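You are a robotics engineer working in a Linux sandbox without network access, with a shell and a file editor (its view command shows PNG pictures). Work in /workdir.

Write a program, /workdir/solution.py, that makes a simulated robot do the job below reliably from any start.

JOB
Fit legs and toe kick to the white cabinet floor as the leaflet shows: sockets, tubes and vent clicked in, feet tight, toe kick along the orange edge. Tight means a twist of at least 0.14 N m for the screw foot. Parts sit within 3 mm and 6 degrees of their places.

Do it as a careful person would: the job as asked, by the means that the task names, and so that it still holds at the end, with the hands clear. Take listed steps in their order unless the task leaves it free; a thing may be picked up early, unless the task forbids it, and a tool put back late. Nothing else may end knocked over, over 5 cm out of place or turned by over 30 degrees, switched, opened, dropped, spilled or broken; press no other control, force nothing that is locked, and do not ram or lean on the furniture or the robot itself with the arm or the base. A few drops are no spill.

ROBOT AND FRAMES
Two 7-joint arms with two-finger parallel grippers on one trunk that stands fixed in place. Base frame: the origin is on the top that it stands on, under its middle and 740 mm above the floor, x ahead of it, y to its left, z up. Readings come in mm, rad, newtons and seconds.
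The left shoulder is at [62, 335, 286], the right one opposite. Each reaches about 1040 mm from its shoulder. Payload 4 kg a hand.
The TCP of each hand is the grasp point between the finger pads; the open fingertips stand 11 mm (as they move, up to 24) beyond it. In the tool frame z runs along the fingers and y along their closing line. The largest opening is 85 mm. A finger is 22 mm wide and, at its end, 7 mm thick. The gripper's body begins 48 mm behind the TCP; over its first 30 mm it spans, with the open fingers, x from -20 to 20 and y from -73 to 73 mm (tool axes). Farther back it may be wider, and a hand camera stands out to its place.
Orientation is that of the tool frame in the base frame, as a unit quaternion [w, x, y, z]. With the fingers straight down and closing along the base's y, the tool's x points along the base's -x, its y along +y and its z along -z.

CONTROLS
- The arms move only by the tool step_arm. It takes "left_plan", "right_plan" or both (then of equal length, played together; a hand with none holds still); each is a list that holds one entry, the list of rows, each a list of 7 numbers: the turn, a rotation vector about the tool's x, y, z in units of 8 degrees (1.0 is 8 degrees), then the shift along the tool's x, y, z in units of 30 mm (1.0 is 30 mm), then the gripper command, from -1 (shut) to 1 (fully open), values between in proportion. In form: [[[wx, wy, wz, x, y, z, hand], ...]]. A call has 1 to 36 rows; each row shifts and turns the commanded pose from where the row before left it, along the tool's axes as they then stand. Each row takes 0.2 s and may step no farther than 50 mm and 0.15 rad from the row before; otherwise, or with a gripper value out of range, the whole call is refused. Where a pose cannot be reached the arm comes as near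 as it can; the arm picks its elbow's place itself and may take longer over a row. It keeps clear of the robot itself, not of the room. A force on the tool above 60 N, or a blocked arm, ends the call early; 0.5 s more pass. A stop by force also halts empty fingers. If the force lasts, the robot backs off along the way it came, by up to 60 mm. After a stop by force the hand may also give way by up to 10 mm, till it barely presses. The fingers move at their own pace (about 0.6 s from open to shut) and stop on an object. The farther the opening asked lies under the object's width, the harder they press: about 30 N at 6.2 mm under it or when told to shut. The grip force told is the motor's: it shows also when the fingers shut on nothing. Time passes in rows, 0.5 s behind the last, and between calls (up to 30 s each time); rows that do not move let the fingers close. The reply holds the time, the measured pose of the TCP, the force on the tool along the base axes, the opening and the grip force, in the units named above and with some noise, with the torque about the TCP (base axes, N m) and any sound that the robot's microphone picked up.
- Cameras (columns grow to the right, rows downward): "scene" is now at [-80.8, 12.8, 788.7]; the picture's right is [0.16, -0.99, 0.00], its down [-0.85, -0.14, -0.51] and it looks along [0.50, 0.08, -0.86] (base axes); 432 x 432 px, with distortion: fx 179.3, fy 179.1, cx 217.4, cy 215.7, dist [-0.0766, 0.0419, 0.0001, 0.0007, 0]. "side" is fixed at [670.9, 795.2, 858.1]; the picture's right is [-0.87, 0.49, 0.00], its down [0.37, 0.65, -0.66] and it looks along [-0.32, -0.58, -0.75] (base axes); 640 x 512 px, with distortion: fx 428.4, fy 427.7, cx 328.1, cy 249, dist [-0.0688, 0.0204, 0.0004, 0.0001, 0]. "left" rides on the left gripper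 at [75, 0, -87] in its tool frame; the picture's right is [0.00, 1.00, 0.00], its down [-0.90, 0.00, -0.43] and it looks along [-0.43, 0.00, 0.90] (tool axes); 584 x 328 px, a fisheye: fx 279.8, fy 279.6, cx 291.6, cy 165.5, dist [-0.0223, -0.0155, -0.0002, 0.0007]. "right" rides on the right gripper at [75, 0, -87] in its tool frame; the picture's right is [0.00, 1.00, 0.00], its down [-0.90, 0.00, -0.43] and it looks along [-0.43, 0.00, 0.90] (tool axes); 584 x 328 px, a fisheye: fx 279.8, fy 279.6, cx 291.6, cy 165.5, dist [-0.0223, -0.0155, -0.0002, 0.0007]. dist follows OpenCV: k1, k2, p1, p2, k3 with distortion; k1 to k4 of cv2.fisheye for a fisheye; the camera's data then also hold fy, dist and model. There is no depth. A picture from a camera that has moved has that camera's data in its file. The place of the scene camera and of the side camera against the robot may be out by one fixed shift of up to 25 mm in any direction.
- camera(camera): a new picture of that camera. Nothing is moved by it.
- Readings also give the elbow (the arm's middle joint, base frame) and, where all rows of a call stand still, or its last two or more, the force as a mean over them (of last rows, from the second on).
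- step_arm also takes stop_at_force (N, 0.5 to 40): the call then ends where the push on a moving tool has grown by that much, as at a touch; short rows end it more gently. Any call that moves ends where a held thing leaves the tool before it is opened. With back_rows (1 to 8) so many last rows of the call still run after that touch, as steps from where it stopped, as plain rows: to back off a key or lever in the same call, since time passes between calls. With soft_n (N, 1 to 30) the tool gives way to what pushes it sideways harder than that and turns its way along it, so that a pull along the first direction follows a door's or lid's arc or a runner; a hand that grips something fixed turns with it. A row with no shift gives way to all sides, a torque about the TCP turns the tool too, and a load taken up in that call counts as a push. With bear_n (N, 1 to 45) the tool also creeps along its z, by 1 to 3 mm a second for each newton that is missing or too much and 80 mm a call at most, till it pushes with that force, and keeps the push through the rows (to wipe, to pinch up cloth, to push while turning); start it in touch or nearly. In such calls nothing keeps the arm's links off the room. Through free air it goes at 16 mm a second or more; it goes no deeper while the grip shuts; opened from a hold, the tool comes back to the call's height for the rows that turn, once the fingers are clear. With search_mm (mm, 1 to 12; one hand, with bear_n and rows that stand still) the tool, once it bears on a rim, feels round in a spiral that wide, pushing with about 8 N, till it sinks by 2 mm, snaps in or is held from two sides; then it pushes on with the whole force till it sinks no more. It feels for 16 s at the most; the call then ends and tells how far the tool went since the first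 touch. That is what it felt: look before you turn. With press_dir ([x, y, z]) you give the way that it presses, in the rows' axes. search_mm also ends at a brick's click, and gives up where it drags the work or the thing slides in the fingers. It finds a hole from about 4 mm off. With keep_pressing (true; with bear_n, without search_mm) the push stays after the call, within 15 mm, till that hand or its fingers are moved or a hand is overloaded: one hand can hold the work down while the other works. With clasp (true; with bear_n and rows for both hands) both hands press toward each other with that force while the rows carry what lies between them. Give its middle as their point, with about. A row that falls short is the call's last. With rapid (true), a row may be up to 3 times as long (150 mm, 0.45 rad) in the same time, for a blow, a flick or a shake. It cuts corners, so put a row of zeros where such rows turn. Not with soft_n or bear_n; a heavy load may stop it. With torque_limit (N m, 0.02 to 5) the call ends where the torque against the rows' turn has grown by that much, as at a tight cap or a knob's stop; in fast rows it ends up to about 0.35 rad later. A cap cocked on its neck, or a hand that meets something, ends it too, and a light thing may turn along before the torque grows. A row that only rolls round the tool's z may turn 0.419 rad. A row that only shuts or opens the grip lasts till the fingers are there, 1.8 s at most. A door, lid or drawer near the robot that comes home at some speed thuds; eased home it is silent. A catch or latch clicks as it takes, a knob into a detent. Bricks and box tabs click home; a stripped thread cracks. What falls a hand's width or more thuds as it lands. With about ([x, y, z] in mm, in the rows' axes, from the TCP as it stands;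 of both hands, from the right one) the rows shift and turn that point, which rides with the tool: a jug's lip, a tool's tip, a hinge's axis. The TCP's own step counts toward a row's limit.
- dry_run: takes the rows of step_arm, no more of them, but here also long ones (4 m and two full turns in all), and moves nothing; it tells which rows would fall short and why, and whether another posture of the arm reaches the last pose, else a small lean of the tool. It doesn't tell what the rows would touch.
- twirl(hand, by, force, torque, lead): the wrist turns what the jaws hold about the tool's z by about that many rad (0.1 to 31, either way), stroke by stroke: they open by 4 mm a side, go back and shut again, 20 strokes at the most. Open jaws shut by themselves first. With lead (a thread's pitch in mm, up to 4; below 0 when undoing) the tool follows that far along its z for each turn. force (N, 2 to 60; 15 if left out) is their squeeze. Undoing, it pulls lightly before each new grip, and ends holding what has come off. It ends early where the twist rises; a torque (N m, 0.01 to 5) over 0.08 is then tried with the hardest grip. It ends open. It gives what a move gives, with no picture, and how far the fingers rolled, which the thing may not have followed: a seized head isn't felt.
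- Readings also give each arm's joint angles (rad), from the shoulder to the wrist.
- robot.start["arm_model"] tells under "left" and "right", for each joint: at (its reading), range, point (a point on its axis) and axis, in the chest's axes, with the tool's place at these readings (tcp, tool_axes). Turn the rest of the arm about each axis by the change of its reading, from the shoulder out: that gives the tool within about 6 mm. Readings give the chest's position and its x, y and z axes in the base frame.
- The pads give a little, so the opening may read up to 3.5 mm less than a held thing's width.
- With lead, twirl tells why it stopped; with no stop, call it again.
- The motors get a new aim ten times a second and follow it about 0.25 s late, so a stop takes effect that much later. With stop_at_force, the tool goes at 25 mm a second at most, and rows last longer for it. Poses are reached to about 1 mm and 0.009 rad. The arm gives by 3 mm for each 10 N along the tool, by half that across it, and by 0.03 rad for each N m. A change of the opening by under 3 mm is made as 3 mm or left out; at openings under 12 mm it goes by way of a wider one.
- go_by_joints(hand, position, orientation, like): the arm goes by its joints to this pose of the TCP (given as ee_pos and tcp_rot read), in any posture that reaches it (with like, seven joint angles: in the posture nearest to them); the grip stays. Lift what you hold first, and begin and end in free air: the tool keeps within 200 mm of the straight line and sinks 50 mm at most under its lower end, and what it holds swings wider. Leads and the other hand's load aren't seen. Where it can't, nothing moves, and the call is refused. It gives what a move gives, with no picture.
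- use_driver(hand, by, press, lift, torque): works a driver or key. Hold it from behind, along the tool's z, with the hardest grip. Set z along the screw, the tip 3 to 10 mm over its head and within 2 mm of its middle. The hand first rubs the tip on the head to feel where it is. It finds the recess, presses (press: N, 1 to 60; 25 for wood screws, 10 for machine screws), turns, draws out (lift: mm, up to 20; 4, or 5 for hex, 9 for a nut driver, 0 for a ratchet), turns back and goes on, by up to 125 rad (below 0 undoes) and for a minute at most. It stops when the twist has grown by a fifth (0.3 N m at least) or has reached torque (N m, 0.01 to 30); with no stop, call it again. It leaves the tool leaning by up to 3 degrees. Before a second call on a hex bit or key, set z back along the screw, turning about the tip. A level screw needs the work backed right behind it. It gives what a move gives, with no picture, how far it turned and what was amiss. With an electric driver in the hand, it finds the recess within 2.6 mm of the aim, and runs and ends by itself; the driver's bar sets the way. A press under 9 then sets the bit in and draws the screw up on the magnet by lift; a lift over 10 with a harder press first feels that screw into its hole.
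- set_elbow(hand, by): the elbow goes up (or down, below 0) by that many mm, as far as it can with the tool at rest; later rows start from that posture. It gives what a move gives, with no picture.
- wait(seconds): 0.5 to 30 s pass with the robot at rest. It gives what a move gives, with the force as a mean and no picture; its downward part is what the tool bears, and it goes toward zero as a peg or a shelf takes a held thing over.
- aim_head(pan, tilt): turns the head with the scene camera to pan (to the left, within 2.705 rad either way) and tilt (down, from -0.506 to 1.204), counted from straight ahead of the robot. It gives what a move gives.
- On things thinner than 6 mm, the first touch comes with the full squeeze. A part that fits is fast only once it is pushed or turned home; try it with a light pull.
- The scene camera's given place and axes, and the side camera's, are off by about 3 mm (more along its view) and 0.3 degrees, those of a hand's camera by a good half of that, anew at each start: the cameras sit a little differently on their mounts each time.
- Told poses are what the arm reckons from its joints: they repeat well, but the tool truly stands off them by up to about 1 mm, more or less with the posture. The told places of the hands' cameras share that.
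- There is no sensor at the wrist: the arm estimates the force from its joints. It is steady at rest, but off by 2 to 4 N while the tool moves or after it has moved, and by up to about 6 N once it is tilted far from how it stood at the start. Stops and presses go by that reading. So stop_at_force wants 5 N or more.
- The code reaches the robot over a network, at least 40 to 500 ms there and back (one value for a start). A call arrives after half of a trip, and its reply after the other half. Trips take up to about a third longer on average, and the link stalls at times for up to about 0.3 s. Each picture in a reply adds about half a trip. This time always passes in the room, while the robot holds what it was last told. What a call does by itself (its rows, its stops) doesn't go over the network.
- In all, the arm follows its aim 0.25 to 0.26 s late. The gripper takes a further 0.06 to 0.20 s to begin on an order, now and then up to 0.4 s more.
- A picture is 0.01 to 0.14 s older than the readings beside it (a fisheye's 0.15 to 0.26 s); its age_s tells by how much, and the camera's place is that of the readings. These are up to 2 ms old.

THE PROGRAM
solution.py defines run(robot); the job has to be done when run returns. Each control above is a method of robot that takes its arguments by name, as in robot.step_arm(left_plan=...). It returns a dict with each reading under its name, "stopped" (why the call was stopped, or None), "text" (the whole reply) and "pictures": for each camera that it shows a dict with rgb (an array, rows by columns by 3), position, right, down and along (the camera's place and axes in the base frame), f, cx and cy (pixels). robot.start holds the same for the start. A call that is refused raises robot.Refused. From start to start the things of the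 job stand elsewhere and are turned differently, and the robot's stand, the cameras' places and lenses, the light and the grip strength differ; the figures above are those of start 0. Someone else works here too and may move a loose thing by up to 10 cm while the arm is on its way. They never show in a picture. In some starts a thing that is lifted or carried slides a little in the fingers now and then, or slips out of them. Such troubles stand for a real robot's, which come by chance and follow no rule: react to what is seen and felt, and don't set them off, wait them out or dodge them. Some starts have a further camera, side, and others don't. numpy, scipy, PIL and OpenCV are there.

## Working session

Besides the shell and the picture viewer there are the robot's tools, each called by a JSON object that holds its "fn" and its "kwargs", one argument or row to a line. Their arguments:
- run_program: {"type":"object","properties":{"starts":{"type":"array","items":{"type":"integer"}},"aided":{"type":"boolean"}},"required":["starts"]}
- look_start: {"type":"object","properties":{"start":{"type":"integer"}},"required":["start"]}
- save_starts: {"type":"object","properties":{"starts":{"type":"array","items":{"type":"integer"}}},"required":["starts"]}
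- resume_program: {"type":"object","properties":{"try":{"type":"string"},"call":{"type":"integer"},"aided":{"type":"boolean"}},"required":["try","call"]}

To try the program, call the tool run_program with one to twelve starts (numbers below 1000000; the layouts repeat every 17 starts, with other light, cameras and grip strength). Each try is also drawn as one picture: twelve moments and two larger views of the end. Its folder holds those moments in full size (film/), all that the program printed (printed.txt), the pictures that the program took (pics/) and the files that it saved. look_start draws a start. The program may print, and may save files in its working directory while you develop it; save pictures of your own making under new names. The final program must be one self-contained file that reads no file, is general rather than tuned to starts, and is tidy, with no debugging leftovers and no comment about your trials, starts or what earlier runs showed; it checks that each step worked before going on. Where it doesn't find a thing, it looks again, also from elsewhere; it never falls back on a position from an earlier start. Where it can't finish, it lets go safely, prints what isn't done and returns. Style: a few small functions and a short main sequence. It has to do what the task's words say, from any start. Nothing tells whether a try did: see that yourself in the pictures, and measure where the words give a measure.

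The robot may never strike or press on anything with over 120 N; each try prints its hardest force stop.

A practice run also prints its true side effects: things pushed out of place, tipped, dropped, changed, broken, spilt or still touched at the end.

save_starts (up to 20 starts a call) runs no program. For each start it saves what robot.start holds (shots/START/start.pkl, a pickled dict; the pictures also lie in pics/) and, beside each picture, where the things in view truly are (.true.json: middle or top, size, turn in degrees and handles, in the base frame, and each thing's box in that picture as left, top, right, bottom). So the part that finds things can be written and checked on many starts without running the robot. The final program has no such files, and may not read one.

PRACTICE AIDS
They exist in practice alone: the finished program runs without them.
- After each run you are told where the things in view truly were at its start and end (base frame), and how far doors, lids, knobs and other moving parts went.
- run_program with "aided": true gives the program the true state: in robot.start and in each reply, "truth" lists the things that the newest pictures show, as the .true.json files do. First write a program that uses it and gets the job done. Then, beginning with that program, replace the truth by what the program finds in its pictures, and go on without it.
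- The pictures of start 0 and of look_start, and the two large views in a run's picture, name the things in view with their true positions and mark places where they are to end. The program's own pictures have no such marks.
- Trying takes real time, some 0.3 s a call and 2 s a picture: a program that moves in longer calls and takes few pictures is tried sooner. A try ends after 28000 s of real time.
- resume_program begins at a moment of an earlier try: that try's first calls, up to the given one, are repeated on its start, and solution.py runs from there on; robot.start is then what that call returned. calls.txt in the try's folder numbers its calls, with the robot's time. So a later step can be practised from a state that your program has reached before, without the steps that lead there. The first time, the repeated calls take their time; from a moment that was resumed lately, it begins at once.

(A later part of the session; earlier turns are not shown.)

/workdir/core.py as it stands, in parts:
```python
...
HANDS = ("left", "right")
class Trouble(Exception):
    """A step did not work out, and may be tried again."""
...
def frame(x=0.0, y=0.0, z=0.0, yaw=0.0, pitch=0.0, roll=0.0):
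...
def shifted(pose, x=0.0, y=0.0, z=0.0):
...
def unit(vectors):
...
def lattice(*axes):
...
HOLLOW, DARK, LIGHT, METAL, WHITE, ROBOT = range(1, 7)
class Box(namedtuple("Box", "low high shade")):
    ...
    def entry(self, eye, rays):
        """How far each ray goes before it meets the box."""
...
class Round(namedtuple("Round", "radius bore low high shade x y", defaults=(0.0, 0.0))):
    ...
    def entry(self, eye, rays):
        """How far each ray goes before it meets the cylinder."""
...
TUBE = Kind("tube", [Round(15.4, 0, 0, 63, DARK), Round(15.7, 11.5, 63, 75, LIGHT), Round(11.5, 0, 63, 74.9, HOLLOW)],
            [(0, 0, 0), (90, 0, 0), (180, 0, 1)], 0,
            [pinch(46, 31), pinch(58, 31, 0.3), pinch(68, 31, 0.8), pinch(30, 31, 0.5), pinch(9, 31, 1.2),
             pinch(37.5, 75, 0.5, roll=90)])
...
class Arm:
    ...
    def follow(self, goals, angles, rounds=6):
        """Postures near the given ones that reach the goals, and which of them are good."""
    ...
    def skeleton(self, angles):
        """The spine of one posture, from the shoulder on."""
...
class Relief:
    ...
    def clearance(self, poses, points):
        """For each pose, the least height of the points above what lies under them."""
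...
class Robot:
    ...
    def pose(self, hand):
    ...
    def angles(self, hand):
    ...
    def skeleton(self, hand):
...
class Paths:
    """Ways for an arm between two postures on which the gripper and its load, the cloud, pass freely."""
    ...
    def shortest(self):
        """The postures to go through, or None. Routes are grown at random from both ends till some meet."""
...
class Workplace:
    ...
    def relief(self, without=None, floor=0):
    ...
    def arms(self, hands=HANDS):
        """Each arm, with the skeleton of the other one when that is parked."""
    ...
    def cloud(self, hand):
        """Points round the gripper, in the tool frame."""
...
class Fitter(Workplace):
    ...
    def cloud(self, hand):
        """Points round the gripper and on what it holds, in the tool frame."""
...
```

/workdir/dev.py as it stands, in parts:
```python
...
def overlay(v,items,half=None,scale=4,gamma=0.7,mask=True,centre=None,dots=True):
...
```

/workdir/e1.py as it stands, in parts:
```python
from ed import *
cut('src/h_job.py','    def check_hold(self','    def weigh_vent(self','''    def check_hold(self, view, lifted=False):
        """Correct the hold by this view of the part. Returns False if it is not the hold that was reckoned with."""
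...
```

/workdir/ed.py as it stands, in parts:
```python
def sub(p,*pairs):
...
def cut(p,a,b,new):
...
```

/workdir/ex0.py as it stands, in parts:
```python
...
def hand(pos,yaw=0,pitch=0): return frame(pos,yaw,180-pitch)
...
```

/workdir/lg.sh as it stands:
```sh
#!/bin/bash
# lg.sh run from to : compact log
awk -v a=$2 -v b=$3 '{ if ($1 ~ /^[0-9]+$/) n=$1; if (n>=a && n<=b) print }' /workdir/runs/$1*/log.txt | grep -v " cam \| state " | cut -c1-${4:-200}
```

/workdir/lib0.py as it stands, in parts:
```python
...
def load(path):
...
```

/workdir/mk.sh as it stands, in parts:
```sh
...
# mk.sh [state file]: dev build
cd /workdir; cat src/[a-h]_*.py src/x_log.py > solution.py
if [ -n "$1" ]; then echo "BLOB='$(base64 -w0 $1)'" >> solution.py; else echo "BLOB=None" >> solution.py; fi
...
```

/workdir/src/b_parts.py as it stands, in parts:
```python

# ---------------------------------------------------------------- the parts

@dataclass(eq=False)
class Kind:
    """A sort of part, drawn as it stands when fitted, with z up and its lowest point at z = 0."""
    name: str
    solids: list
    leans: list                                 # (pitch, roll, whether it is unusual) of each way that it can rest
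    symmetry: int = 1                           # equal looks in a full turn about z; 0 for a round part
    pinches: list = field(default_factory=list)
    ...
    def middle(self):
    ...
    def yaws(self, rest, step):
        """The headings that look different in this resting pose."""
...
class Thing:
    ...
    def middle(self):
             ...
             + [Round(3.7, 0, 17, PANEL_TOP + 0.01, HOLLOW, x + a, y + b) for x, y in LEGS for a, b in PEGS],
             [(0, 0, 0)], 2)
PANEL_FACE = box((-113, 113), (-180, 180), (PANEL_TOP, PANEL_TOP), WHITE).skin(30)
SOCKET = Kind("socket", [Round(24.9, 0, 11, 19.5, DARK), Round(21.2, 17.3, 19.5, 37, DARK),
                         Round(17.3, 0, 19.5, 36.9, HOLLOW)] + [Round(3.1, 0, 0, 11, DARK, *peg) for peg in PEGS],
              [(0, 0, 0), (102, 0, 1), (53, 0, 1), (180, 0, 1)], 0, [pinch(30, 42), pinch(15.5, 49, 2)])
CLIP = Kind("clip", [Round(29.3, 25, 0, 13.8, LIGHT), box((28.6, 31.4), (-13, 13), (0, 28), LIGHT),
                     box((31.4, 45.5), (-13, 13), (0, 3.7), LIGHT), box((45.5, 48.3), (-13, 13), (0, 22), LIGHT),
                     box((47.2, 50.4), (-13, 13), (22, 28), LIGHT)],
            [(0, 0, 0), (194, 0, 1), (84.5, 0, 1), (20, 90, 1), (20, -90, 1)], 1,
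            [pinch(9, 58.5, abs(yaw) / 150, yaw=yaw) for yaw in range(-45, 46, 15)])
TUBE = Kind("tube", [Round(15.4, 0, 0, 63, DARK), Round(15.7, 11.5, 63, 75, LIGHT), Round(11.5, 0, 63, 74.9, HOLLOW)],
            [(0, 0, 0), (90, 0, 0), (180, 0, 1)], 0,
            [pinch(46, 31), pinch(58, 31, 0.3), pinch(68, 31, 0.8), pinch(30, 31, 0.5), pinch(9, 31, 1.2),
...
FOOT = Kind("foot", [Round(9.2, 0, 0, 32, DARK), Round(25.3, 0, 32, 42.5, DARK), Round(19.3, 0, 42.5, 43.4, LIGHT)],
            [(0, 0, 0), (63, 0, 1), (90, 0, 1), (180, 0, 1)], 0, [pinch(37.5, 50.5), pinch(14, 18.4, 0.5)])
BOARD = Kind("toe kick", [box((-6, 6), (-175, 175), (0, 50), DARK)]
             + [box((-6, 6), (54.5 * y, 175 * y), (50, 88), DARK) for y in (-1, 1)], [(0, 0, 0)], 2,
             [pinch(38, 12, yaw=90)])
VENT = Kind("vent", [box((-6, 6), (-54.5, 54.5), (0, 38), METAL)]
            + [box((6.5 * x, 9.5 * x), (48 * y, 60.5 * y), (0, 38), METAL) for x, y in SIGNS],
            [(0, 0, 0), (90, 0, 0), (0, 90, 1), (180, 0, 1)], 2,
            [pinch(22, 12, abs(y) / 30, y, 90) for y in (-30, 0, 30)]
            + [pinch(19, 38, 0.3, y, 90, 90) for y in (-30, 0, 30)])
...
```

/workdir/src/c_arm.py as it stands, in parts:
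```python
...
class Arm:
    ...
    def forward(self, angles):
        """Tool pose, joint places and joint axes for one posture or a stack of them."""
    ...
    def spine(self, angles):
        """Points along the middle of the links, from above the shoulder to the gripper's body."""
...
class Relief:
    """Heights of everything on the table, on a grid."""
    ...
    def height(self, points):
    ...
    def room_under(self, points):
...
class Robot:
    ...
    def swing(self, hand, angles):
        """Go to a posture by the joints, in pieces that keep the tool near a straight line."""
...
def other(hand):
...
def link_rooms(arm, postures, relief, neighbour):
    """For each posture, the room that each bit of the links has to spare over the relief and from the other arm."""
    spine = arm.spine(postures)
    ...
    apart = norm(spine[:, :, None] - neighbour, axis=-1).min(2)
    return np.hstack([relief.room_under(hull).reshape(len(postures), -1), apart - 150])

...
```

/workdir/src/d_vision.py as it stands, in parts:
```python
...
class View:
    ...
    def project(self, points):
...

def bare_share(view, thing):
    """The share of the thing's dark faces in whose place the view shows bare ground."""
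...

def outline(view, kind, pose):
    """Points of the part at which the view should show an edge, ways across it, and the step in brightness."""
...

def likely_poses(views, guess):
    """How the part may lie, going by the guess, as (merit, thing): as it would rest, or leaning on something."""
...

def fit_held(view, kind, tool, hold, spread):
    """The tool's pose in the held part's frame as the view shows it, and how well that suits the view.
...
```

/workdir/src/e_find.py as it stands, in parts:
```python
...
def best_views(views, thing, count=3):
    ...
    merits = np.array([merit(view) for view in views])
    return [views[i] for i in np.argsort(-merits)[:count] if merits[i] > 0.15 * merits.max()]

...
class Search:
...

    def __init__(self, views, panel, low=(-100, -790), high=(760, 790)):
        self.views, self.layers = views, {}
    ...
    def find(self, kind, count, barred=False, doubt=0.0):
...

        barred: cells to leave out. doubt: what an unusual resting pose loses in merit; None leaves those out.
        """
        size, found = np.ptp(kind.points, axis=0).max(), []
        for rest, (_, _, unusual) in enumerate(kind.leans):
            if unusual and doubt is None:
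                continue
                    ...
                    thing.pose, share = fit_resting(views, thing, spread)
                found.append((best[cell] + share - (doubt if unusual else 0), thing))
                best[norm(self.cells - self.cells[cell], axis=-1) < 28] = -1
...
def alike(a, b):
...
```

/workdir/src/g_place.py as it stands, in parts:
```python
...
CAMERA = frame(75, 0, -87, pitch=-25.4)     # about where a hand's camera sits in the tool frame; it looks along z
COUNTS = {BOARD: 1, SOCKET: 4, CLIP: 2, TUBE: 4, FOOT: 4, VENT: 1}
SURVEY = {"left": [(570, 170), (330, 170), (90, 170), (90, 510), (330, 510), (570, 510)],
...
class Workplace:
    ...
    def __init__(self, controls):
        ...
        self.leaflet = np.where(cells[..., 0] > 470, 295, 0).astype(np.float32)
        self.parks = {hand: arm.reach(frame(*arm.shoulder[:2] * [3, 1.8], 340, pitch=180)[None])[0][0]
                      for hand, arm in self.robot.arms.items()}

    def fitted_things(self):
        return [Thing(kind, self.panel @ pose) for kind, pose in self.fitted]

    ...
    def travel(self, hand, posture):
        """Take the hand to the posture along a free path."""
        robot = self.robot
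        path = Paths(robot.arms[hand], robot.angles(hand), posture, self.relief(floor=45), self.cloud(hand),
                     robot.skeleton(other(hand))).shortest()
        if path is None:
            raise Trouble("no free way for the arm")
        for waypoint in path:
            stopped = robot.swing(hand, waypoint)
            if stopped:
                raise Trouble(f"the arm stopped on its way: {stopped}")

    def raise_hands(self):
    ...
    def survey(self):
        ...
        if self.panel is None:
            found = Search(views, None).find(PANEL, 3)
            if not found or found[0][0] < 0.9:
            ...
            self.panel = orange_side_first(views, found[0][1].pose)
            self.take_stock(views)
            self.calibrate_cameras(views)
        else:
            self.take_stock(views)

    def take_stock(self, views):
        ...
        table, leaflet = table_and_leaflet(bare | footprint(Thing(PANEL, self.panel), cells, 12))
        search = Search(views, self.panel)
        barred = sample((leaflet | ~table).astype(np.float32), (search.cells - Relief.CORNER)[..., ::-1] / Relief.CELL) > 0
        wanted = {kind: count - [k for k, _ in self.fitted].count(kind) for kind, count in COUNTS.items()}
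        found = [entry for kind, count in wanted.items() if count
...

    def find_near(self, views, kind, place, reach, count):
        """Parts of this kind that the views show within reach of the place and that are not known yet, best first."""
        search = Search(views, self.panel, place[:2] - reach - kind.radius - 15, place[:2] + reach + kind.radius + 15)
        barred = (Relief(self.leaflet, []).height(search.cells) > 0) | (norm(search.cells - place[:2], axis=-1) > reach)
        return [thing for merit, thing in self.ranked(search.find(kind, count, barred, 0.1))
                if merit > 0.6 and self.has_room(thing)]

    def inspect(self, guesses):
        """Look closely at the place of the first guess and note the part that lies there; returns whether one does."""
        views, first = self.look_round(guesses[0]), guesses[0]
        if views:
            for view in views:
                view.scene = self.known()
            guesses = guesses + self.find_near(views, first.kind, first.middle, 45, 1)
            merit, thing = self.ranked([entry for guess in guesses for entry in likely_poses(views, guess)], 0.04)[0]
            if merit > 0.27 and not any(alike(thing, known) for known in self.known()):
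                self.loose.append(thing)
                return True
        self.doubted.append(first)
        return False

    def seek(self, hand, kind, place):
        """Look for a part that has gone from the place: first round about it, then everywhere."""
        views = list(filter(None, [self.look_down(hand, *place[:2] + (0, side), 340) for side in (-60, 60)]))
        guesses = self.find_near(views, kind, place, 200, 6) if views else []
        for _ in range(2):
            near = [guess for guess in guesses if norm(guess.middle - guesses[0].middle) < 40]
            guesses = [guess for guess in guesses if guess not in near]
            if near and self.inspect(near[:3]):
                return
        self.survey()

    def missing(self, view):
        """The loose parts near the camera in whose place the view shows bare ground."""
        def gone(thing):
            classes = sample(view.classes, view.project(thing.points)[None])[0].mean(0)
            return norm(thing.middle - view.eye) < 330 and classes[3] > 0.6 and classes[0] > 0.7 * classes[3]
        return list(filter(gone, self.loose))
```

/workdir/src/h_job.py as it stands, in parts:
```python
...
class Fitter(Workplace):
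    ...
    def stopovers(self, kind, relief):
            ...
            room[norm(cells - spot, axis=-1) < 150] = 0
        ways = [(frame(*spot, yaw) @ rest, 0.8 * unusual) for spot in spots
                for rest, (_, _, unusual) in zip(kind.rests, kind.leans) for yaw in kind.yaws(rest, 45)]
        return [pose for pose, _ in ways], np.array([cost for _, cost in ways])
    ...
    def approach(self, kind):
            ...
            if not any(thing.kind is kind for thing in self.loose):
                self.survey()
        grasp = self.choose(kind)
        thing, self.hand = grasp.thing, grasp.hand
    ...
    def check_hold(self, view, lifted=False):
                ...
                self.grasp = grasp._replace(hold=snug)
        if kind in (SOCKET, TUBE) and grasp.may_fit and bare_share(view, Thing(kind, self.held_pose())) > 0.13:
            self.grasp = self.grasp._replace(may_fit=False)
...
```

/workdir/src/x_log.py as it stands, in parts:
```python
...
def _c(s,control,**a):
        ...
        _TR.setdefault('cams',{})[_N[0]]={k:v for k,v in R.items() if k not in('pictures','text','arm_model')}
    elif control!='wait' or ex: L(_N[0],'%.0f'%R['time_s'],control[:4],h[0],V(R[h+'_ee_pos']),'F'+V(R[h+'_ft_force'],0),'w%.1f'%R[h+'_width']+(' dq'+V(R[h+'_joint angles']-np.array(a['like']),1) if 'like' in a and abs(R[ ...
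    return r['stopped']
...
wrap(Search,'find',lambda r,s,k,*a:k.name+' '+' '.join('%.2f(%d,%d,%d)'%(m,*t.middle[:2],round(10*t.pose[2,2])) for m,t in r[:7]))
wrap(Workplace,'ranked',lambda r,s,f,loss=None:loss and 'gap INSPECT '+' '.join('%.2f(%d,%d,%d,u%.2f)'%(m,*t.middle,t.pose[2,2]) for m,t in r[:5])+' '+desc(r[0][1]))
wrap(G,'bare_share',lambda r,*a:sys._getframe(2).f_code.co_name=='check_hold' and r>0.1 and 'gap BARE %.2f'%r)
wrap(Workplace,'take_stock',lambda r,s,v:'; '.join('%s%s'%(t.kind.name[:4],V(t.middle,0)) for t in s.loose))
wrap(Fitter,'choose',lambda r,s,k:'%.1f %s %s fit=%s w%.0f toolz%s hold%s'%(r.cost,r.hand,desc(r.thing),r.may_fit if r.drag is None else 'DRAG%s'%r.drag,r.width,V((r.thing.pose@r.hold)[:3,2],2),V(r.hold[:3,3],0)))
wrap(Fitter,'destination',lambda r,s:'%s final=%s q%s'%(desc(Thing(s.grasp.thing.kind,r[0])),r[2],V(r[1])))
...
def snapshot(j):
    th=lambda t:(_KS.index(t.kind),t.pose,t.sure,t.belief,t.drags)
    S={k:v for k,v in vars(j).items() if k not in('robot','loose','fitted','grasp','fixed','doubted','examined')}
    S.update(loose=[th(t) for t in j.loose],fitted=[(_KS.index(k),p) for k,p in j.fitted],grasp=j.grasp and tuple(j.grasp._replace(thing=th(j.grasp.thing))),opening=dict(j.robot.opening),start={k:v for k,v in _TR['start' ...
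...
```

```bash
cd /workdir; ./lg.sh 024_start19 682 742 210 | grep -v "find [^f]"; echo ....; ./lg.sh 024_start19 876 935 260 | grep -v "go_b.*0  $\|find [^f]"; grep -h -B1 -A3 "found no way" runs/024_start{26,57}/log.txt | grep -v " cam \| state"| cut -c1-200
```

```text
  . find foot 0.28(251,124,0) 0.27(289,112,-10) 0.14(243,117,5) 
  . ranked gap INSPECT -0.46(273,110,89,u1.00) -0.49(273,110,98,u1.00) -0.52(276,102,102,u0.96) -0.56(268,114,109,u1.00) -0.60(274,111,121,u1.00) foot(273.4,110.1,89.2) yaw3.6 up1.00 
683 1653 go_b r (408.7,-345.9,300.4) F(1,-3,-1) w0.0 dq(-0.4,0.0,-0.4,-0.0,0.0,0.0,-0.0)  
684 1658 go_b r (250.2,12.4,269.6) F(2,-0,1) w0.0  
  . find foot 0.58(376,110,5) 0.55(390,119,-10) 0.45(465,114,0) 0.42(252,286,10) 0.39(268,111,0) 0.38(376,102,0) 0.37(403,132,5) 
687 1664 go_b r (408.0,-347.4,300.6) F(-0,-1,-1) w0.0 dq(0.5,-0.0,0.5,0.0,0.0,-0.0,0.0)  
688 1669 go_b r (179.3,-604.2,339.8) F(2,0,-1) w0.0  
689 1672 go_b l (585.4,109.8,356.3) F(0,-4,1) w85.3  
692 1676 go_b l (345.4,110.0,355.9) F(-0,-4,-0) w85.3  
695 1681 go_b l (106.4,115.2,355.9) F(0,-4,1) w85.3  
698 1690 go_b l (135.1,450.2,356.4) F(0,3,0) w85.3  
701 1694 go_b l (374.2,444.9,355.9) F(-2,2,1) w85.3  
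704 1699 go_b l (602.5,435.4,355.7) F(-1,1,2) w85.3  
707 1704 go_b l (179.4,603.8,340.0) F(0,-0,0) w85.3  
708 1711 go_b r (105.3,-570.6,355.8) F(1,0,-2) w0.0 dq(0.2,-0.0,0.2,0.0,0.0,-0.0,-0.0)  
711 1716 go_b r (345.0,-569.8,355.9) F(1,-2,-2) w0.0  
714 1720 go_b r (586.0,-569.4,355.6) F(-0,-1,-1) w0.0  
717 1726 go_b r (585.5,-229.5,356.7) F(-1,-5,-2) w0.0  
720 1730 go_b r (344.9,-230.2,355.9) F(2,-0,-1) w0.0  
723 1737 go_b r (105.2,-230.4,355.8) F(0,-0,-2) w0.0  
  . find foot 1.59(75,-109,10) 1.46(361,-383,10) 1.41(333,369,-10) 1.28(22,-235,10) 0.63(405,-130,-10) 0.59(391,119,-10) 0.42(516,-416,-10) [8s]
  . take_stock foot(76,-110,22); foot(362,-383,22); foot(334,369,22); vent(494,83,19); foot(22,-236,22); toe (516,-269,49) [19s]
  . choose 0.4 right foot(361.5,-383.5,21.7) yaw0.0 up1.00 T(0.5,0.5,-0.3) y64.0 t0 fit=True w50 toolz(-0.00,0.00,-1.00) hold(0,0,49) [4s]
726 1763 step r (105.2,-230.3,355.7) F(0,-0,-2) w61.2  
727 go_by_joints REFUSED it found no way there; nothing moved (2.31,-0.37,-0.08,1.98,0.39,1.95,-2.32)
  !! TROUBLE it found no way there; nothing moved
728 1764 step r (105.2,-230.3,355.7) F(0,-0,-2) w61.2  stopp:row 1 (right): the arm was blocked (arm near the robot's body) stops:1
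  !! TROUBLE the arm stopped on its way: stopped in row 1 (right hand): the arm was blocked (arm near the robot's body); the commanded pose is now the measured one
  . gap PRINT Trying again: the arm stopped on its way: stopped in row 1 (right hand): the arm was blocked (arm near the robot's body); the commanded pose is now the measured one.
729 1765 step r (105.2,-230.4,356.2) F(0,-2,1) w61.2  stopp:row 2 (right): the arm was blocked (arm near the robot's body) stops:2
  . choose 0.4 right foot(361.5,-383.5,21.7) yaw0.0 up1.00 T(0.5,0.5,-0.3) y64.0 t0 fit=True w50 toolz(0.00,0.00,-1.00) hold(0,0,49) [4s]
730 1771 step r (105.2,-230.4,356.3) F(0,-2,1) w61.2  stops:2
731 go_by_joints REFUSED it found no way there; nothing moved (2.30,-0.37,-0.08,1.98,0.39,1.95,-2.31)
  !! TROUBLE it found no way there; nothing moved
732 1772 step r (105.2,-230.4,356.2) F(1,-2,1) w60.8  stopp:row 1 (right): the arm was blocked (arm near the robot's body) stops:3
  !! TROUBLE the arm stopped on its way: stopped in row 1 (right hand): the arm was blocked (arm near the robot's body); the commanded pose is now the measured one
  . gap PRINT Trying again: the arm stopped on its way: stopped in row 1 (right hand): the arm was blocked (arm near the robot's body); the commanded pose is now the measured one.
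733 1773 step r (105.3,-230.8,359.3) F(1,-2,-1) w61.2  stopp:row 2 (right): the arm was blocked (arm near the robot's body) stops:4
  . choose 0.4 right foot(361.5,-383.5,21.7) yaw0.0 up1.00 T(0.5,0.5,-0.3) y64.0 t0 fit=True w50 toolz(0.00,0.00,-1.00) hold(0,0,49) [4s]
734 1778 step r (105.2,-230.7,359.4) F(1,-1,-1) w61.2  stops:4
735 go_by_joints REFUSED it found no way there; nothing moved (2.30,-0.38,-0.09,1.97,0.39,1.95,-2.30)
  !! TROUBLE it found no way there; nothing moved
736 1779 step r (105.2,-230.7,359.4) F(1,-1,-1) w61.2  stopp:row 1 (right): the arm was blocked (arm near the robot's body) stops:5
  !! TROUBLE the arm stopped on its way: stopped in row 1 (right hand): the arm was blocked (arm near the robot's body); the commanded pose is now the measured one
  . gap PRINT Trying again: the arm stopped on its way: stopped in row 1 (right hand): the arm was blocked (arm near the robot's body); the commanded pose is now the measured one.
737 1781 step r (105.6,-230.8,379.8) F(0,-1,-2) w61.2  stops:5
  . choose 0.5 right foot(361.5,-383.5,21.7) yaw0.0 up1.00 T(0.5,0.5,-0.3) y64.0 t0 fit=True w50 toolz(-0.00,-0.00,-1.00) hold(0,0,49) [4s]
738 1786 step r (105.6,-230.8,379.7) F(0,-1,-2) w61.2  stops:5
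739 1796 go_b r (361.2,-383.4,119.3) F(-0,1,-1) w61.2  stops:5
740 1798 wait r (361.3,-383.3,119.4) F(-0,1,-1) w61.2  stops:5
  . fit_resting 0.81 d(-0.4,0.0,-0.0) foot(361.1,-383.4,21.7) yaw0.0 up1.00 T(0.1,0.6,-0.3) y64.0 t0 
742 1802 step r (361.3,-383.3,48.4) F(-2,-1,-0) w61.2 stop=12 stops:5
....
876 2370 step l (319.6,-6.3,51.8) F(2,-5,0) w49.1  stops:5
877 2374 step l (319.4,-6.4,121.2) F(1,-6,-1) w49.1  stops:5
878 2375 wait l (319.2,-6.4,120.8) F(1,-6,-1) w49.1  stops:5
  . fit_held 0.52 d(-0.7,1.0,1.4)(0.0,-0.1,-0.0) foot(345.4,-6.6,111.9) yaw87.4 up-0.00 T(0.4,1.4,6.9) y179.0 t64 
  . fit_held 0.66 d(-6.9,1.0,5.3)(0.0,20.1,-0.0) foot(348.1,-6.8,105.6) yaw92.6 up0.34 T(3.1,1.2,0.6) y179.0 t64 
  . destination foot(337.2,-9.6,39.7) yaw105.0 up1.00 final=False q(0.6,1.0,-0.0,1.2,-0.4,1.7,2.7) [3s]
880 2381 go_b l (318.1,-7.2,321.4) F(2,-4,-2) w49.1  stops:5
881 2384 go_b l (333.3,22.6,270.7) F(2,-3,-1) w0.0 dq(0.6,-0.8,-0.1,0.8,1.1,-0.7,-1.2)  stopp:stopped (left): the held thing left the tool heard:thud stops:5
  !! TROUBLE the arm stopped on its way: stopped (left hand): the held thing left the tool; the commanded pose is now the measured one
  . gap PRINT Trying again: the arm stopped on its way: stopped (left hand): the held thing left the tool; the commanded pose is now the measured one.
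882 2388 go_b l (392.2,-32.7,225.8) F(-0,1,0) w0.0  stops:5
883 2389 wait l (392.0,-32.8,226.1) F(-0,1,0) w0.0  stops:5
885 2391 go_b l (392.7,87.9,226.0) F(-0,2,-1) w0.0  stops:5
886 2392 wait l (392.4,87.1,225.7) F(-0,2,-1) w0.0  stops:5
  . find foot 1.00(391,119,-10) 0.58(397,-111,0) 0.56(389,100,0) 0.53(400,-132,-10) 0.52(396,121,5) 0.46(393,105,10) 0.43(279,116,5) 
888 2398 go_b l (577.9,183.1,355.6) F(-0,0,-2) w0.0  stops:5
889 2399 wait l (577.7,182.8,355.8) F(-0,0,-2) w0.0  stops:5
891 2402 go_b l (344.5,169.9,356.1) F(0,2,-1) w0.0  stops:5
892 2403 wait l (344.6,170.0,356.1) F(0,2,-1) w0.0  stops:5
894 2406 go_b l (104.6,170.3,356.5) F(-1,1,0) w0.0  stops:5
895 2407 wait l (104.6,170.3,356.4) F(-1,1,0) w0.0  stops:5
897 2416 go_b l (74.9,510.2,356.2) F(1,-4,-0) w0.0  stops:5
898 2417 wait l (75.0,510.3,356.2) F(1,-4,-1) w0.0  stops:5
900 2421 go_b l (315.6,510.2,356.2) F(0,-3,-0) w0.0  stops:5
901 2422 wait l (315.4,510.4,356.1) F(0,-3,-0) w0.0  stops:5
903 2426 go_b l (555.4,509.9,355.9) F(-0,-2,-1) w0.0  stops:5
904 2427 wait l (555.1,510.0,356.1) F(-0,-2,-1) w0.0  stops:5
906 2430 go_b l (178.3,603.6,339.8) F(-0,-2,-0) w0.0 dq(0.2,-0.0,0.2,0.0,0.0,0.0,-0.0)  stops:5
907 2432 go_b r (105.0,-509.6,356.1) F(2,-0,-1) w60.8  stops:5
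908 2433 wait l (178.8,603.7,340.1) F(-0,-2,-0) w0.0  stops:5
910 2436 go_b r (344.8,-509.7,355.4) F(0,-1,-0) w60.8  stops:5
911 2437 wait l (178.8,603.7,340.1) F(-0,-2,-0) w0.0  stops:5
913 2441 go_b r (577.0,-497.6,356.1) F(-3,-2,-1) w60.8  stops:5
914 2442 wait l (178.8,603.7,340.1) F(-0,-2,0) w0.0  stops:5
916 2447 go_b r (555.2,-169.3,356.0) F(2,-5,-1) w60.8  stops:5
917 2448 wait l (178.8,603.7,340.1) F(-0,-2,-0) w0.0  stops:5
919 2451 go_b r (314.6,-169.9,355.7) F(2,-2,-1) w60.8  stops:5
920 2452 wait l (178.8,603.7,340.1) F(-0,-2,-0) w0.0  stops:5
922 2457 go_b r (75.5,-170.2,355.7) F(1,-1,-0) w60.8  stops:5
923 2458 wait l (178.8,603.7,340.1) F(-0,-2,-0) w0.0  stops:5
  . find foot 0.71(391,117,-10) 0.41(465,45,0) 0.38(459,31,-10) 0.31(514,-419,-10) 0.30(503,-281,5) 0.27(479,42,5) 0.27(395,118,0) [7s]
  . take_stock toe (515,-270,51); vent(496,82,19) [18s]
925 2482 go_b r (262.1,-273.1,336.6) F(-1,-0,-1) w60.8  stops:5
926 2487 go_b r (179.4,-604.2,340.2) F(1,-0,-0) w60.8 dq(0.2,-0.0,0.2,0.0,0.0,0.0,-0.0)  stops:5
927 2491 go_b l (515.2,229.1,356.2) F(-0,-3,1) w0.0 dq(-0.5,0.0,-0.5,-0.0,0.0,0.0,-0.0)  stops:5
928 2492 wait l (515.2,229.7,356.3) F(-0,-3,1) w0.0  stops:5
930 2497 go_b l (275.3,230.0,356.4) F(-0,-4,-0) w0.0  stops:5
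931 2498 wait l (275.5,230.0,356.4) F(-0,-3,-0) w0.0  stops:5
933 2503 go_b l (35.6,230.0,356.2) F(0,-5,0) w0.0  stops:5
934 2504 wait l (35.7,229.9,356.2) F(0,-5,1) w0.0  stops:5
314 861 go_b r (653.6,-434.6,328.1) F(-3,2,-0) w30.9  
315 go_by_joints REFUSED it found no way there; nothing moved (0.37,0.39,-0.02,1.68,1.32,-0.12,-1.14)
  !! TROUBLE it found no way there; nothing moved
316 864 go_b r (727.0,-248.5,365.5) F(-2,2,-2) w30.9  
317 866 go_b r (702.3,-27.9,384.0) F(-2,-1,-1) w30.9  
318 870 go_b r (391.0,271.3,347.6) F(-1,0,-2) w30.9  
--
385 1033 go_b r (304.3,281.0,144.0) F(-1,-2,-0) w30.9  
386 go_by_joints REFUSED it found no way there; nothing moved (0.12,0.38,0.06,2.15,-0.75,1.19,-0.55)
  !! TROUBLE it found no way there; nothing moved
387 go_by_joints REFUSED it found no way there; nothing moved (0.82,0.54,0.15,1.97,-1.17,0.46,0.26)
  !! TROUBLE it found no way there; nothing moved
388 1036 go_b r (373.0,203.7,129.8) F(-3,-2,1) w30.9  
389 1038 go_b r (388.2,96.2,129.7) F(-2,-0,1) w30.9  
390 1042 go_b r (276.1,-122.0,199.3) F(-2,-0,0) w30.9  
```

```bash
cd /workdir; cat > tt.py <<'EOF'
from t_sv import *
v,j=held_view('024_start24',317); j2=job('024_start24',320); j2.robot.reading=j.robot.reading; j=j2; r=j.robot; A=r.arms['right']; print(r.angles('right'),j.grasp,A.limits.T)
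R=np.random.default_rng(1); r.reading['right_width']=0
for i in range(8):
    T=shifted(r.pose('right'),z=25)@frame(yaw=R.uniform(-20,20),pitch=R.uniform(-35,35),roll=R.uniform(-20,20))
    q,g=A.follow(T[None],r.angles('right')[None],10)
    P=Paths(A,q[0],j.parks['right'],j.relief(floor=45),j.cloud('right'),r.skeleton('left')); print(g,q,[l.min(1) for l in P.least],P.shortest() is not None, j.relief().clearance(T[None],j.cloud('right')))
# self distances
import glob
D=[]
for f in glob.glob('runs/02[234]*/cams.pk'):
    for n,c in pickle.load(open(f,'rb')).items():
        for h in HANDS:
            a=j.robot.arms[h]; s=a.skeleton(np.array(c[h+'_joint angles'])); hand=np.vstack([s[-7:],c[h+'_ee_pos']])
            D.append((norm(hand-a.shoulder,axis=1).min(),norm(hand[:,None]-s[1:3],axis=-1).min(),f[5:16],n,h,np.round(c[h+'_ee_pos'])))
D.sort(key=lambda d:d[0]); seen=set()
for d in D[:400]:
    k=(d[2],round(d[0]/3))
    if k not in seen and len(seen)<22: seen.add(k); print('%.0f %.0f'%d[:2],*d[2:])
EOF
python3 tt.py; ls runs/024_start24/film
```

```text
[ 1.44  0.73 -0.05  1.87  1.18  0.9   0.72] None [[-3.05 -2.2  -3.05  0.03 -3.05 -2.04 -3.05]
 [ 3.05  2.2   3.05  2.53  3.05  2.04  3.05]]
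[ True] [[ 0.78  0.53 -0.42  1.9   0.66  0.51  1.5 ]] [array([ 36.39, 244.  ]), array([197.15,  77.27])] True [84.39]
[ True] [[1.64 0.8  0.09 1.87 1.23 1.04 0.27]] [array([  6.9, 244. ]), array([-433.93,   77.27])] False [72.9]
[ True] [[1.52 0.74 0.   1.81 1.13 1.03 0.52]] [array([ 24.59, 244.  ]), array([-410.49,   77.27])] True [86.11]
[ True] [[ 1.12  0.7  -0.35  1.63  0.86  1.08  1.52]] [array([ 35.2, 244. ]), array([68.67, 77.27])] True [83.2]
[ True] [[ 1.05  0.56 -0.28  1.84  0.85  0.72  1.35]] [array([ 37.01, 244.  ]), array([138.94,  77.27])] True [85.01]
[ True] [[1.75 0.91 0.16 1.96 1.44 1.12 0.3 ]] [array([-10.82, 244.  ]), array([-539.66,   77.27])] False [55.18]
[ True] [[1.61 0.88 0.02 1.76 1.2  1.23 0.78]] [array([ -3.08, 244.  ]), array([-403.78,   77.27])] False [62.92]
[ True] [[ 1.45  0.88 -0.08  1.49  0.92  1.35  1.15]] [array([ 22.07, 244.  ]), array([-12.27,  77.27])] True [75.91]
129 121 024_start18 83 left [ 35. 230. 356.]
129 121 023_start45 497 left [ 35. 230. 356.]
129 121 024_start19 935 left [ 36. 230. 356.]
130 122 024_start20 113 left [ 35. 229. 356.]
131 124 023_start44 435 left [ 64. 225. 356.]
133 123 023_start40 474 left [ 36. 225. 356.]
134 131 023_start45 391 right [  65. -450.  355.]
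134 128 023_start44 517 right [ 105. -230.  356.]
134 128 024_start19 725 right [ 105. -230.  356.]
134 131 024_start18 97 right [  65. -450.  356.]
134 131 023_start40 489 right [  65. -450.  356.]
135 131 024_start57 257 right [  65. -450.  356.]
137 137 024_start20 127 right [  35. -450.  356.]
139 134 024_start18 164 right [ 107. -225.  356.]
139 134 023_start45 447 right [ 106. -225.  356.]
143 145 024_start19 88 left [  4. 230. 364.]
143 146 024_start18 401 left [  5. 230. 365.]
143 146 024_start57 243 left [  4. 230. 365.]
148 145 023_start47 199 left [182. 442. 226.]
153 145 023_start45 422 left [134. 450. 356.]
154 145 023_start40 530 left [135. 450. 356.]
154 145 024_start18 447 left [135. 450. 356.]
00_0s.png
01_29s.png
02_56s.png
03_93s.png
04_132s.png
05_167s.png
06_220s.png
07_279s.png
08_357s.png
09_442s.png
10_592s.png
11_699s.png
```

```bash
cd /workdir; cat > /tmp/e.py <<'EOF'
from ed import *
sub('src/b_parts.py',("    leans: list                                 # (pitch, roll, whether it is unusual) of each way that it can rest\n",
"    leans: list                                 # (pitch, roll, rarity) of each way that it can rest\n"),
("# ---------------------------------------------------------------- the parts\n","# ---------------------------------------------------------------- the parts\n\nUSUAL, RARE, SHAKY = range(3)\n\n"),
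("[(0, 0, 0)], 2)","[(0, 0, USUAL)], 2)"),
("[(0, 0, 0), (102, 0, 1), (53, 0, 1), (180, 0, 1)], 0, [pinch","[(0, 0, USUAL), (102, 0, RARE), (53, 0, SHAKY), (180, 0, RARE)], 0,\n              [pinch"),
("[(0, 0, 0), (194, 0, 1), (84.5, 0, 1), (20, 90, 1), (20, -90, 1)]","[(0, 0, USUAL), (194, 0, RARE), (84.5, 0, RARE), (20, 90, SHAKY), (20, -90, SHAKY)]"),
("[(0, 0, 0), (90, 0, 0), (180, 0, 1)], 0","[(0, 0, USUAL), (90, 0, USUAL), (180, 0, RARE)], 0"),
("[(0, 0, 0), (63, 0, 1), (90, 0, 1), (180, 0, 1)], 0, [pinch","[(0, 0, USUAL), (63, 0, RARE), (90, 0, SHAKY), (180, 0, RARE)], 0,\n            [pinch"),
("for y in (-1, 1)], [(0, 0, 0)], 2,","for y in (-1, 1)], [(0, 0, USUAL)], 2,"),
("[(0, 0, 0), (90, 0, 0), (0, 90, 1), (180, 0, 1)], 2","[(0, 0, USUAL), (90, 0, USUAL), (0, 90, RARE), (180, 0, RARE)], 2"))
sub('src/h_job.py',('''        ways = [(frame(*spot, yaw) @ rest, 0.8 * unusual) for spot in spots
                for rest, (_, _, unusual) in zip(kind.rests, kind.leans) for yaw in kind.yaws(rest, 45)]''',
'''        ways = [(frame(*spot, yaw) @ rest, 0.8 * rarity) for spot in spots
                for rest, (_, _, rarity) in zip(kind.rests, kind.leans) if rarity != SHAKY for yaw in kind.yaws(rest, 45)]'''),
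("                self.survey()\n        grasp = self.choose","                self.seek_everywhere(kind)\n        grasp = self.choose"))
sub('src/e_find.py',("for rest, (_, _, unusual) in enumerate(kind.leans):\n            if unusual and doubt is None:","for rest, (_, _, rarity) in enumerate(kind.leans):\n            if rarity != USUAL and doubt is None:"),
("(doubt if unusual else 0)","(0 if rarity == USUAL else doubt)"),("an unusual resting pose","a rare resting pose"),
("if merits[i] > 0.15 * merits.max()","if merits[i] >= 0.15 * merits.max()"))
cut('src/d_vision.py','def likely_poses(','def fit_held(','''def likely_poses(views, guesses):
    """How a part may lie, going by the guesses, as (merit, thing): resting at any heading, or leaning on something."""
    def judged(guess, pose, share):
        thing = Thing(guess.kind, pose, 2, guess.belief)
        return share - np.mean([bare_share(view, thing) for view in views]), thing

    found = []
    for guess in guesses:
        for yaw in guess.kind.yaws(guess.pose, 30):
            turned = Thing(guess.kind, frame(*guess.middle, yaw) @ frame(*-guess.middle) @ guess.pose)
            found.append(judged(guess, *fit_resting(views, turned, (4, 4, 10))))
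    for _, guess in sorted(found, key=lambda entry: -entry[0])[:5]:
        for spin in (0, 30, 60) if guess.kind is SOCKET and guess.pose[2, 2] < 0.9 else (0,):
            spun = Thing(guess.kind, guess.pose @ frame(yaw=spin))
            pose, share = fit_leaning(views, spun)
            found += [judged(guess, *fit_resting(views, spun)), judged(guess, pose, share - 0.08)]
    return found


''')
cut('src/g_place.py','    def find_near(','    def missing(','''    def find_near(self, views, kind, place, reach, count):
        """Likely places of a part that is not known yet within reach of the place, as (merit, thing), best first."""
        corners = place[:2] + (reach + kind.radius + 15) * np.array([[-1], [1]])
        search = Search(views, self.panel, *np.clip(corners, *TABLE))
        barred = (Relief(self.barred, []).height(search.cells) > 0) | (norm(search.cells - place[:2], axis=-1) > reach)
        for thing in self.known() if reach > 100 else ():
            barred |= footprint(thing, search.cells, 6)
        return self.ranked(search.find(kind, count, barred, 0.1))

    def inspect(self, guesses):
        """Look closely at the place of the first guess and note the part that lies there; returns whether one does."""
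        views, first = self.look_round(guesses[0]), guesses[0]
        if views:
            for view in views:
                view.scene = self.known()
            guesses = guesses + [thing for _, thing in self.find_near(views, first.kind, first.middle, 35, 1)]
            merit, thing = self.ranked(likely_poses(views, guesses), 0.04)[0]
            if merit > 0.3 and not any(alike(thing, known) for known in self.known()):
                self.loose.append(thing)
                return True
        self.doubted.append(first)
        return False

    def pick_out(self, views, kind, place, reach):
        """Inspect the likeliest places for a part that the views show; returns whether one is found."""
        guesses = [thing for merit, thing in self.find_near(views, kind, place, reach, 4) if merit > 0.3]
        for _ in range(3):
            near = [guess for guess in guesses if norm(guess.middle - guesses[0].middle) < 40]
            guesses = [guess for guess in guesses if guess not in near]
            if near and self.inspect(near[:2]):
                return True
        return False

    def seek(self, hand, kind, place):
        """Look for a part that has gone from the place: first round about it, then everywhere."""
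        views = list(filter(None, [self.look_down(hand, *place[:2] + (0, side), 340) for side in (-60, 60)]))
        if not (views and self.pick_out(views, kind, place, 200)):
            self.seek_everywhere(kind)

    def seek_everywhere(self, kind):
        views = self.survey()
        if sum(thing.kind is kind for thing in self.known()) < COUNTS[kind]:
            self.pick_out(views, kind, np.mean(TABLE, axis=0), 900)

''')
sub('src/g_place.py',('''        else:
            self.take_stock(views)
''','''        else:
            self.take_stock(views)
        return views
'''),
('''        search = Search(views, self.panel)
        barred = sample((leaflet | ~table).astype(np.float32), (search.cells - Relief.CORNER)[..., ::-1] / Relief.CELL) > 0
''','''        search = Search(views, self.panel, *TABLE)
        self.barred = (leaflet | ~table).astype(np.float32)
        barred = Relief(self.barred, []).height(search.cells) > 0
'''),("Search(views, None).find","Search(views, None, *TABLE).find"),
("COUNTS = {","TABLE = (-100, -790), (760, 790)            # the corners of the stretch in which parts may lie\nCOUNTS = {"),
("        self.parks = {hand","        self.barred = self.leaflet      # above zero where no part can lie\n        self.parks = {hand"),
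('''                      for hand, arm in self.robot.arms.items()}

''','''                      for hand, arm in self.robot.arms.items()}
        self.waypoints = {hand: self.robot.angles(hand) for hand in HANDS}      # the last that each arm has reached

'''),
('''        """Take the hand to the posture along a free path."""
        robot = self.robot
        path = Paths(robot.arms[hand], robot.angles(hand), posture, self.relief(floor=45), self.cloud(hand),
                     robot.skeleton(other(hand))).shortest()
        if path is None:
            raise Trouble("no free way for the arm")
        for waypoint in path:
            stopped = robot.swing(hand, waypoint)
            if stopped:
                raise Trouble(f"the arm stopped on its way: {stopped}")
''','''        """Take the hand to the posture along a free path; if it is hemmed in, by way of the last waypoint."""
        robot, last = self.robot, self.waypoints[hand]
        room = self.relief(floor=45), self.cloud(hand), robot.skeleton(other(hand))
        path = Paths(robot.arms[hand], robot.angles(hand), posture, *room).shortest()
        if not path and norm(robot.arms[hand].forward(last)[0][:3, 3] - robot.pose(hand)[:3, 3]) < 100:
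            onward = Paths(robot.arms[hand], last, posture, *room).shortest()
            path = onward and [last, *onward]
        if not path:
            raise Trouble("no free way for the arm")
        for waypoint in path:
            stopped = robot.swing(hand, waypoint)
            if stopped:
                raise Trouble(f"the arm stopped on its way: {stopped}")
            self.waypoints[hand] = waypoint
'''))
sub('src/e_find.py',("def __init__(self, views, panel, low=(-100, -790), high=(760, 790)):","def __init__(self, views, panel, low, high):"))
sub('src/c_arm.py',("    return np.hstack([relief.room_under(hull).reshape(len(postures), -1), apart - 150])",
"    folded = norm(spine[:, -5:] - arm.shoulder, axis=-1)\n    return np.hstack([relief.room_under(hull).reshape(len(postures), -1), apart - 150, folded - 148])"),
("to spare over the relief and from the other arm.","to spare from the relief and from both arms."))
sub('src/x_log.py',("r.cost,r.hand,desc(r.thing)","r.cost,r.hand,desc(r.thing)"))
EOF
python3 /tmp/e.py; cat > t_ins.py <<'EOF'
from t_sv import *
import time
KK={k.name:k for k in KS}
def ins(run,ns,kind,place,guesses=()):
    vs=[]
    for n in ns: v,j=held_view(run,n); vs.append(v)
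    j.barred=j.leaflet
    j.loose=[t for t in j.loose if norm(t.middle[:2]-place[:2])>40]
    for v in vs: v.scene=j.known()
    t=time.time(); G=list(guesses)+[t for _,t in j.find_near(vs,kind,np.array(place,float),35,1)]
    R=j.ranked(likely_poses(vs,G),0.04)
    print(run,kind.name,len(G),' '.join('%.2f(%d,%d,%d,u%.2f)'%(m,*t.middle,t.pose[2,2]) for m,t in R[:3]),'| other',' '.join(['%.2f(u%.2f)'%(m,t.pose[2,2]) for m,t in R if not alike(t,R[0][1])][:2]),'%.0fs'%(time.time()-t))
    return [overlay(v,[(kind,R[0][1].pose)]) for v in vs]
if __name__=='__main__':
    ims=[]
    for run,last,kind,pl in (('024_start18',328,SOCKET,[271,92,40]),('024_start18',242,SOCKET,[354,510,20]),('024_start19',79,SOCKET,[229,295,20]),('024_start19',392,CLIP,[434,280,20]),('024_start26',513,FOOT,[408,-334,20]),('024_start19',682,FOOT,[273,110,90]),('024_start19',682,CLIP,[330,50,20]),('024_start26',513,VENT,[408,-334,20])):
        cams=sorted(pickle.load(open(f'runs/{run}/cams.pk','rb')))
        ims.append(np.hstack([cv2.resize(x,(200,200)) for x in ins(run,[c for c in cams if c<=last][-3:],kind,pl)]))
    cv2.imwrite('v/a.png',np.hstack([np.vstack(ims[:4]),np.vstack(ims[4:])]))
EOF
python3 t_ins.py
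```

```text
024_start18 socket 4 0.67(271,92,42,u-0.21) 0.67(271,92,42,u-0.21) 0.65(271,92,41,u-0.22) | other 0.34(u0.60) 0.34(u0.60) 10s
024_start18 socket 4 0.46(355,510,26,u-0.49) 0.28(355,513,24,u0.60) 0.28(356,511,24,u0.60) | other 0.28(u0.60) 0.28(u0.60) 9s
024_start19 socket 4 0.53(228,295,17,u-1.00) 0.53(229,295,17,u-1.00) 0.41(229,295,18,u-1.00) | other 0.15(u0.60) 0.14(u0.60) 9s
024_start19 clip 5 0.76(434,280,13,u1.00) 0.76(434,280,13,u1.00) 0.69(434,280,13,u1.00) | other 0.50(u1.00) 0.47(u1.00) 12s
024_start26 foot 4 0.80(408,-334,18,u0.45) 0.80(408,-334,18,u0.45) 0.80(408,-334,18,u0.45) | other 0.05(u0.00) 0.01(u0.13) 4s
024_start19 foot 3 0.40(249,109,43,u0.00) 0.40(249,112,43,u0.00) 0.34(250,109,43,u0.00) | other 0.30(u0.45) 0.26(u0.45) 4s
024_start19 clip 1 0.06(316,87,31,u1.00) 0.05(316,87,31,u1.00) 0.05(314,89,31,u1.00) | other 0.02(u1.00) 0.02(u1.00) 5s
024_start26 vent 4 0.10(411,-340,60,u0.00) 0.10(411,-340,60,u0.00) 0.09(407,-358,9,u0.00) | other 0.09(u0.00) 0.08(u0.00) 9s
```

View /workdir/v/a.png

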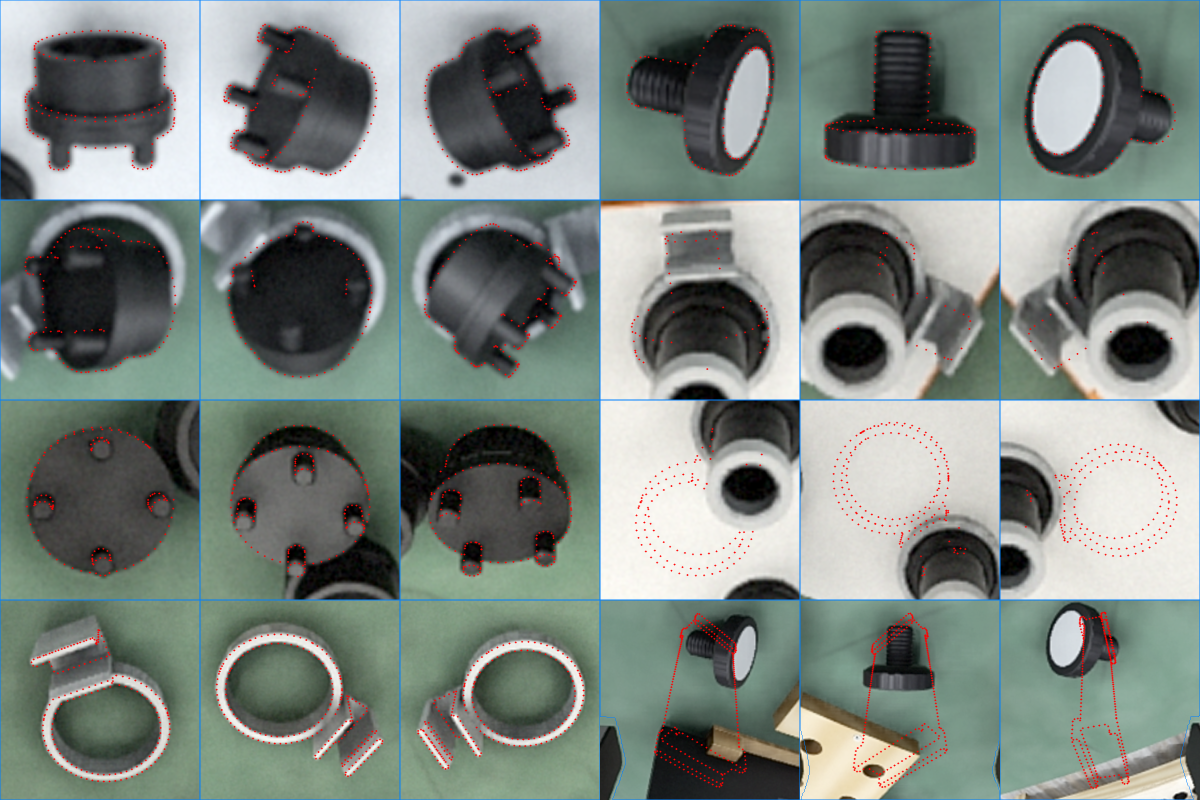

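```bash
cd /workdir; cat > /tmp/e.py <<'EOF'
from ed import *
cut('src/d_vision.py','def bare_share(','def outline(','''def unseen(view, thing):
    """The share of the thing's dark faces in whose place the view shows bare ground, and that of it which others hide."""
    across = np.linalg.svd((thing.middle - view.eye)[None])[2][1:]
    points = thing.middle + thing.kind.radius * lattice(*2 * [np.linspace(-1.1, 1.1, 70)]) @ across
    (depths, shades), (others, _) = (cast(things, view.eye, unit(points - view.eye)) for things in ([thing], view.scene))
    ground, _, _, seen = sample(view.classes, view.project(points))[np.isin(shades, (HOLLOW, DARK))].sum(0)
    return ground / (seen + 20), (others < depths)[shades > 0].mean()


''')
sub('src/d_vision.py',("        return share - np.mean([bare_share(view, thing) for view in views]), thing",
"        bare, hidden = np.mean([unseen(view, thing) for view in views], axis=0)\n        return share - bare - 0.4 * hidden, thing"))
sub('src/h_job.py',("bare_share(view, Thing(kind, self.held_pose())) > 0.13","unseen(view, Thing(kind, self.held_pose()))[0] > 0.13"))
sub('src/x_log.py',("wrap(G,'bare_share',lambda r,*a:sys._getframe(2).f_code.co_name=='check_hold' and r>0.1 and 'gap BARE %.2f'%r)","wrap(G,'unseen',lambda r,*a:sys._getframe(2).f_code.co_name=='check_hold' and r[0]>0.1 and 'gap BARE %.2f'%r[0])"),
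("for m,t in r[:5])+' '+desc","for m,t in r[:1]+[e for e in r if not alike(e[1],r[0][1])][:1])+' '+desc"),
("    elif control!='wait' or ex:","    elif control!='wait' or set(ex)-{'stops'}:"),
("if k not in('robot','loose'","if k not in('robot','barred','loose'"))
sub('t_ins.py',("('024_start19',682,CLIP,[330,50,20]),('024_start26',513,VENT,[408,-334,20])","('024_start19',682,TUBE,[273,110,20]),('024_start19',682,SOCKET,[273,110,20])"))
EOF
python3 /tmp/e.py; python3 t_ins.py | cut -c1-170
```

```text
024_start18 socket 4 0.67(271,92,42,u-0.21) 0.67(271,92,42,u-0.21) 0.65(271,92,41,u-0.22) | other 0.34(u0.60) 0.34(u0.60) 9s
024_start18 socket 4 0.46(355,510,26,u-0.49) 0.28(355,513,24,u0.60) 0.28(356,511,24,u0.60) | other 0.28(u0.60) 0.28(u0.60) 9s
024_start19 socket 4 0.53(228,295,17,u-1.00) 0.53(229,295,17,u-1.00) 0.41(229,295,18,u-1.00) | other 0.14(u0.60) 0.14(u0.60) 9s
024_start19 clip 5 0.76(434,280,13,u1.00) 0.76(434,280,13,u1.00) 0.69(434,280,13,u1.00) | other 0.50(u1.00) 0.47(u1.00) 11s
024_start26 foot 4 0.80(408,-334,18,u0.45) 0.80(408,-334,18,u0.45) 0.80(408,-334,18,u0.45) | other 0.05(u0.00) 0.01(u0.13) 4s
024_start19 foot 3 0.22(249,109,43,u0.00) 0.22(249,112,43,u0.00) 0.15(250,109,43,u0.00) | other 0.11(u0.45) 0.07(u0.00) 4s
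024_start19 tube 2 0.20(273,106,58,u0.99) 0.13(263,114,33,u0.00) 0.08(259,112,33,u0.00) | other 0.13(u0.00) 0.08(u0.00) 3s
024_start19 socket 0  | other  0sTraceback (most recent call last):
  File "/workdir/t_ins.py", line 18, in <module>
    ims.append(np.hstack([cv2.resize(x,(200,200)) for x in ins(run,[c for c in cams if c<=last][-3:],kind,pl)]))
                                                           ~~~^^^^^^^^^^^^^^^^^^^^^^^^^^^^^^^^^^^^^^^^^^^^^^^
  File "/workdir/t_ins.py", line 13, in ins
    return [overlay(v,[(kind,R[0][1].pose)]) for v in vs]
                             ~^^^
IndexError: list index out of range
```

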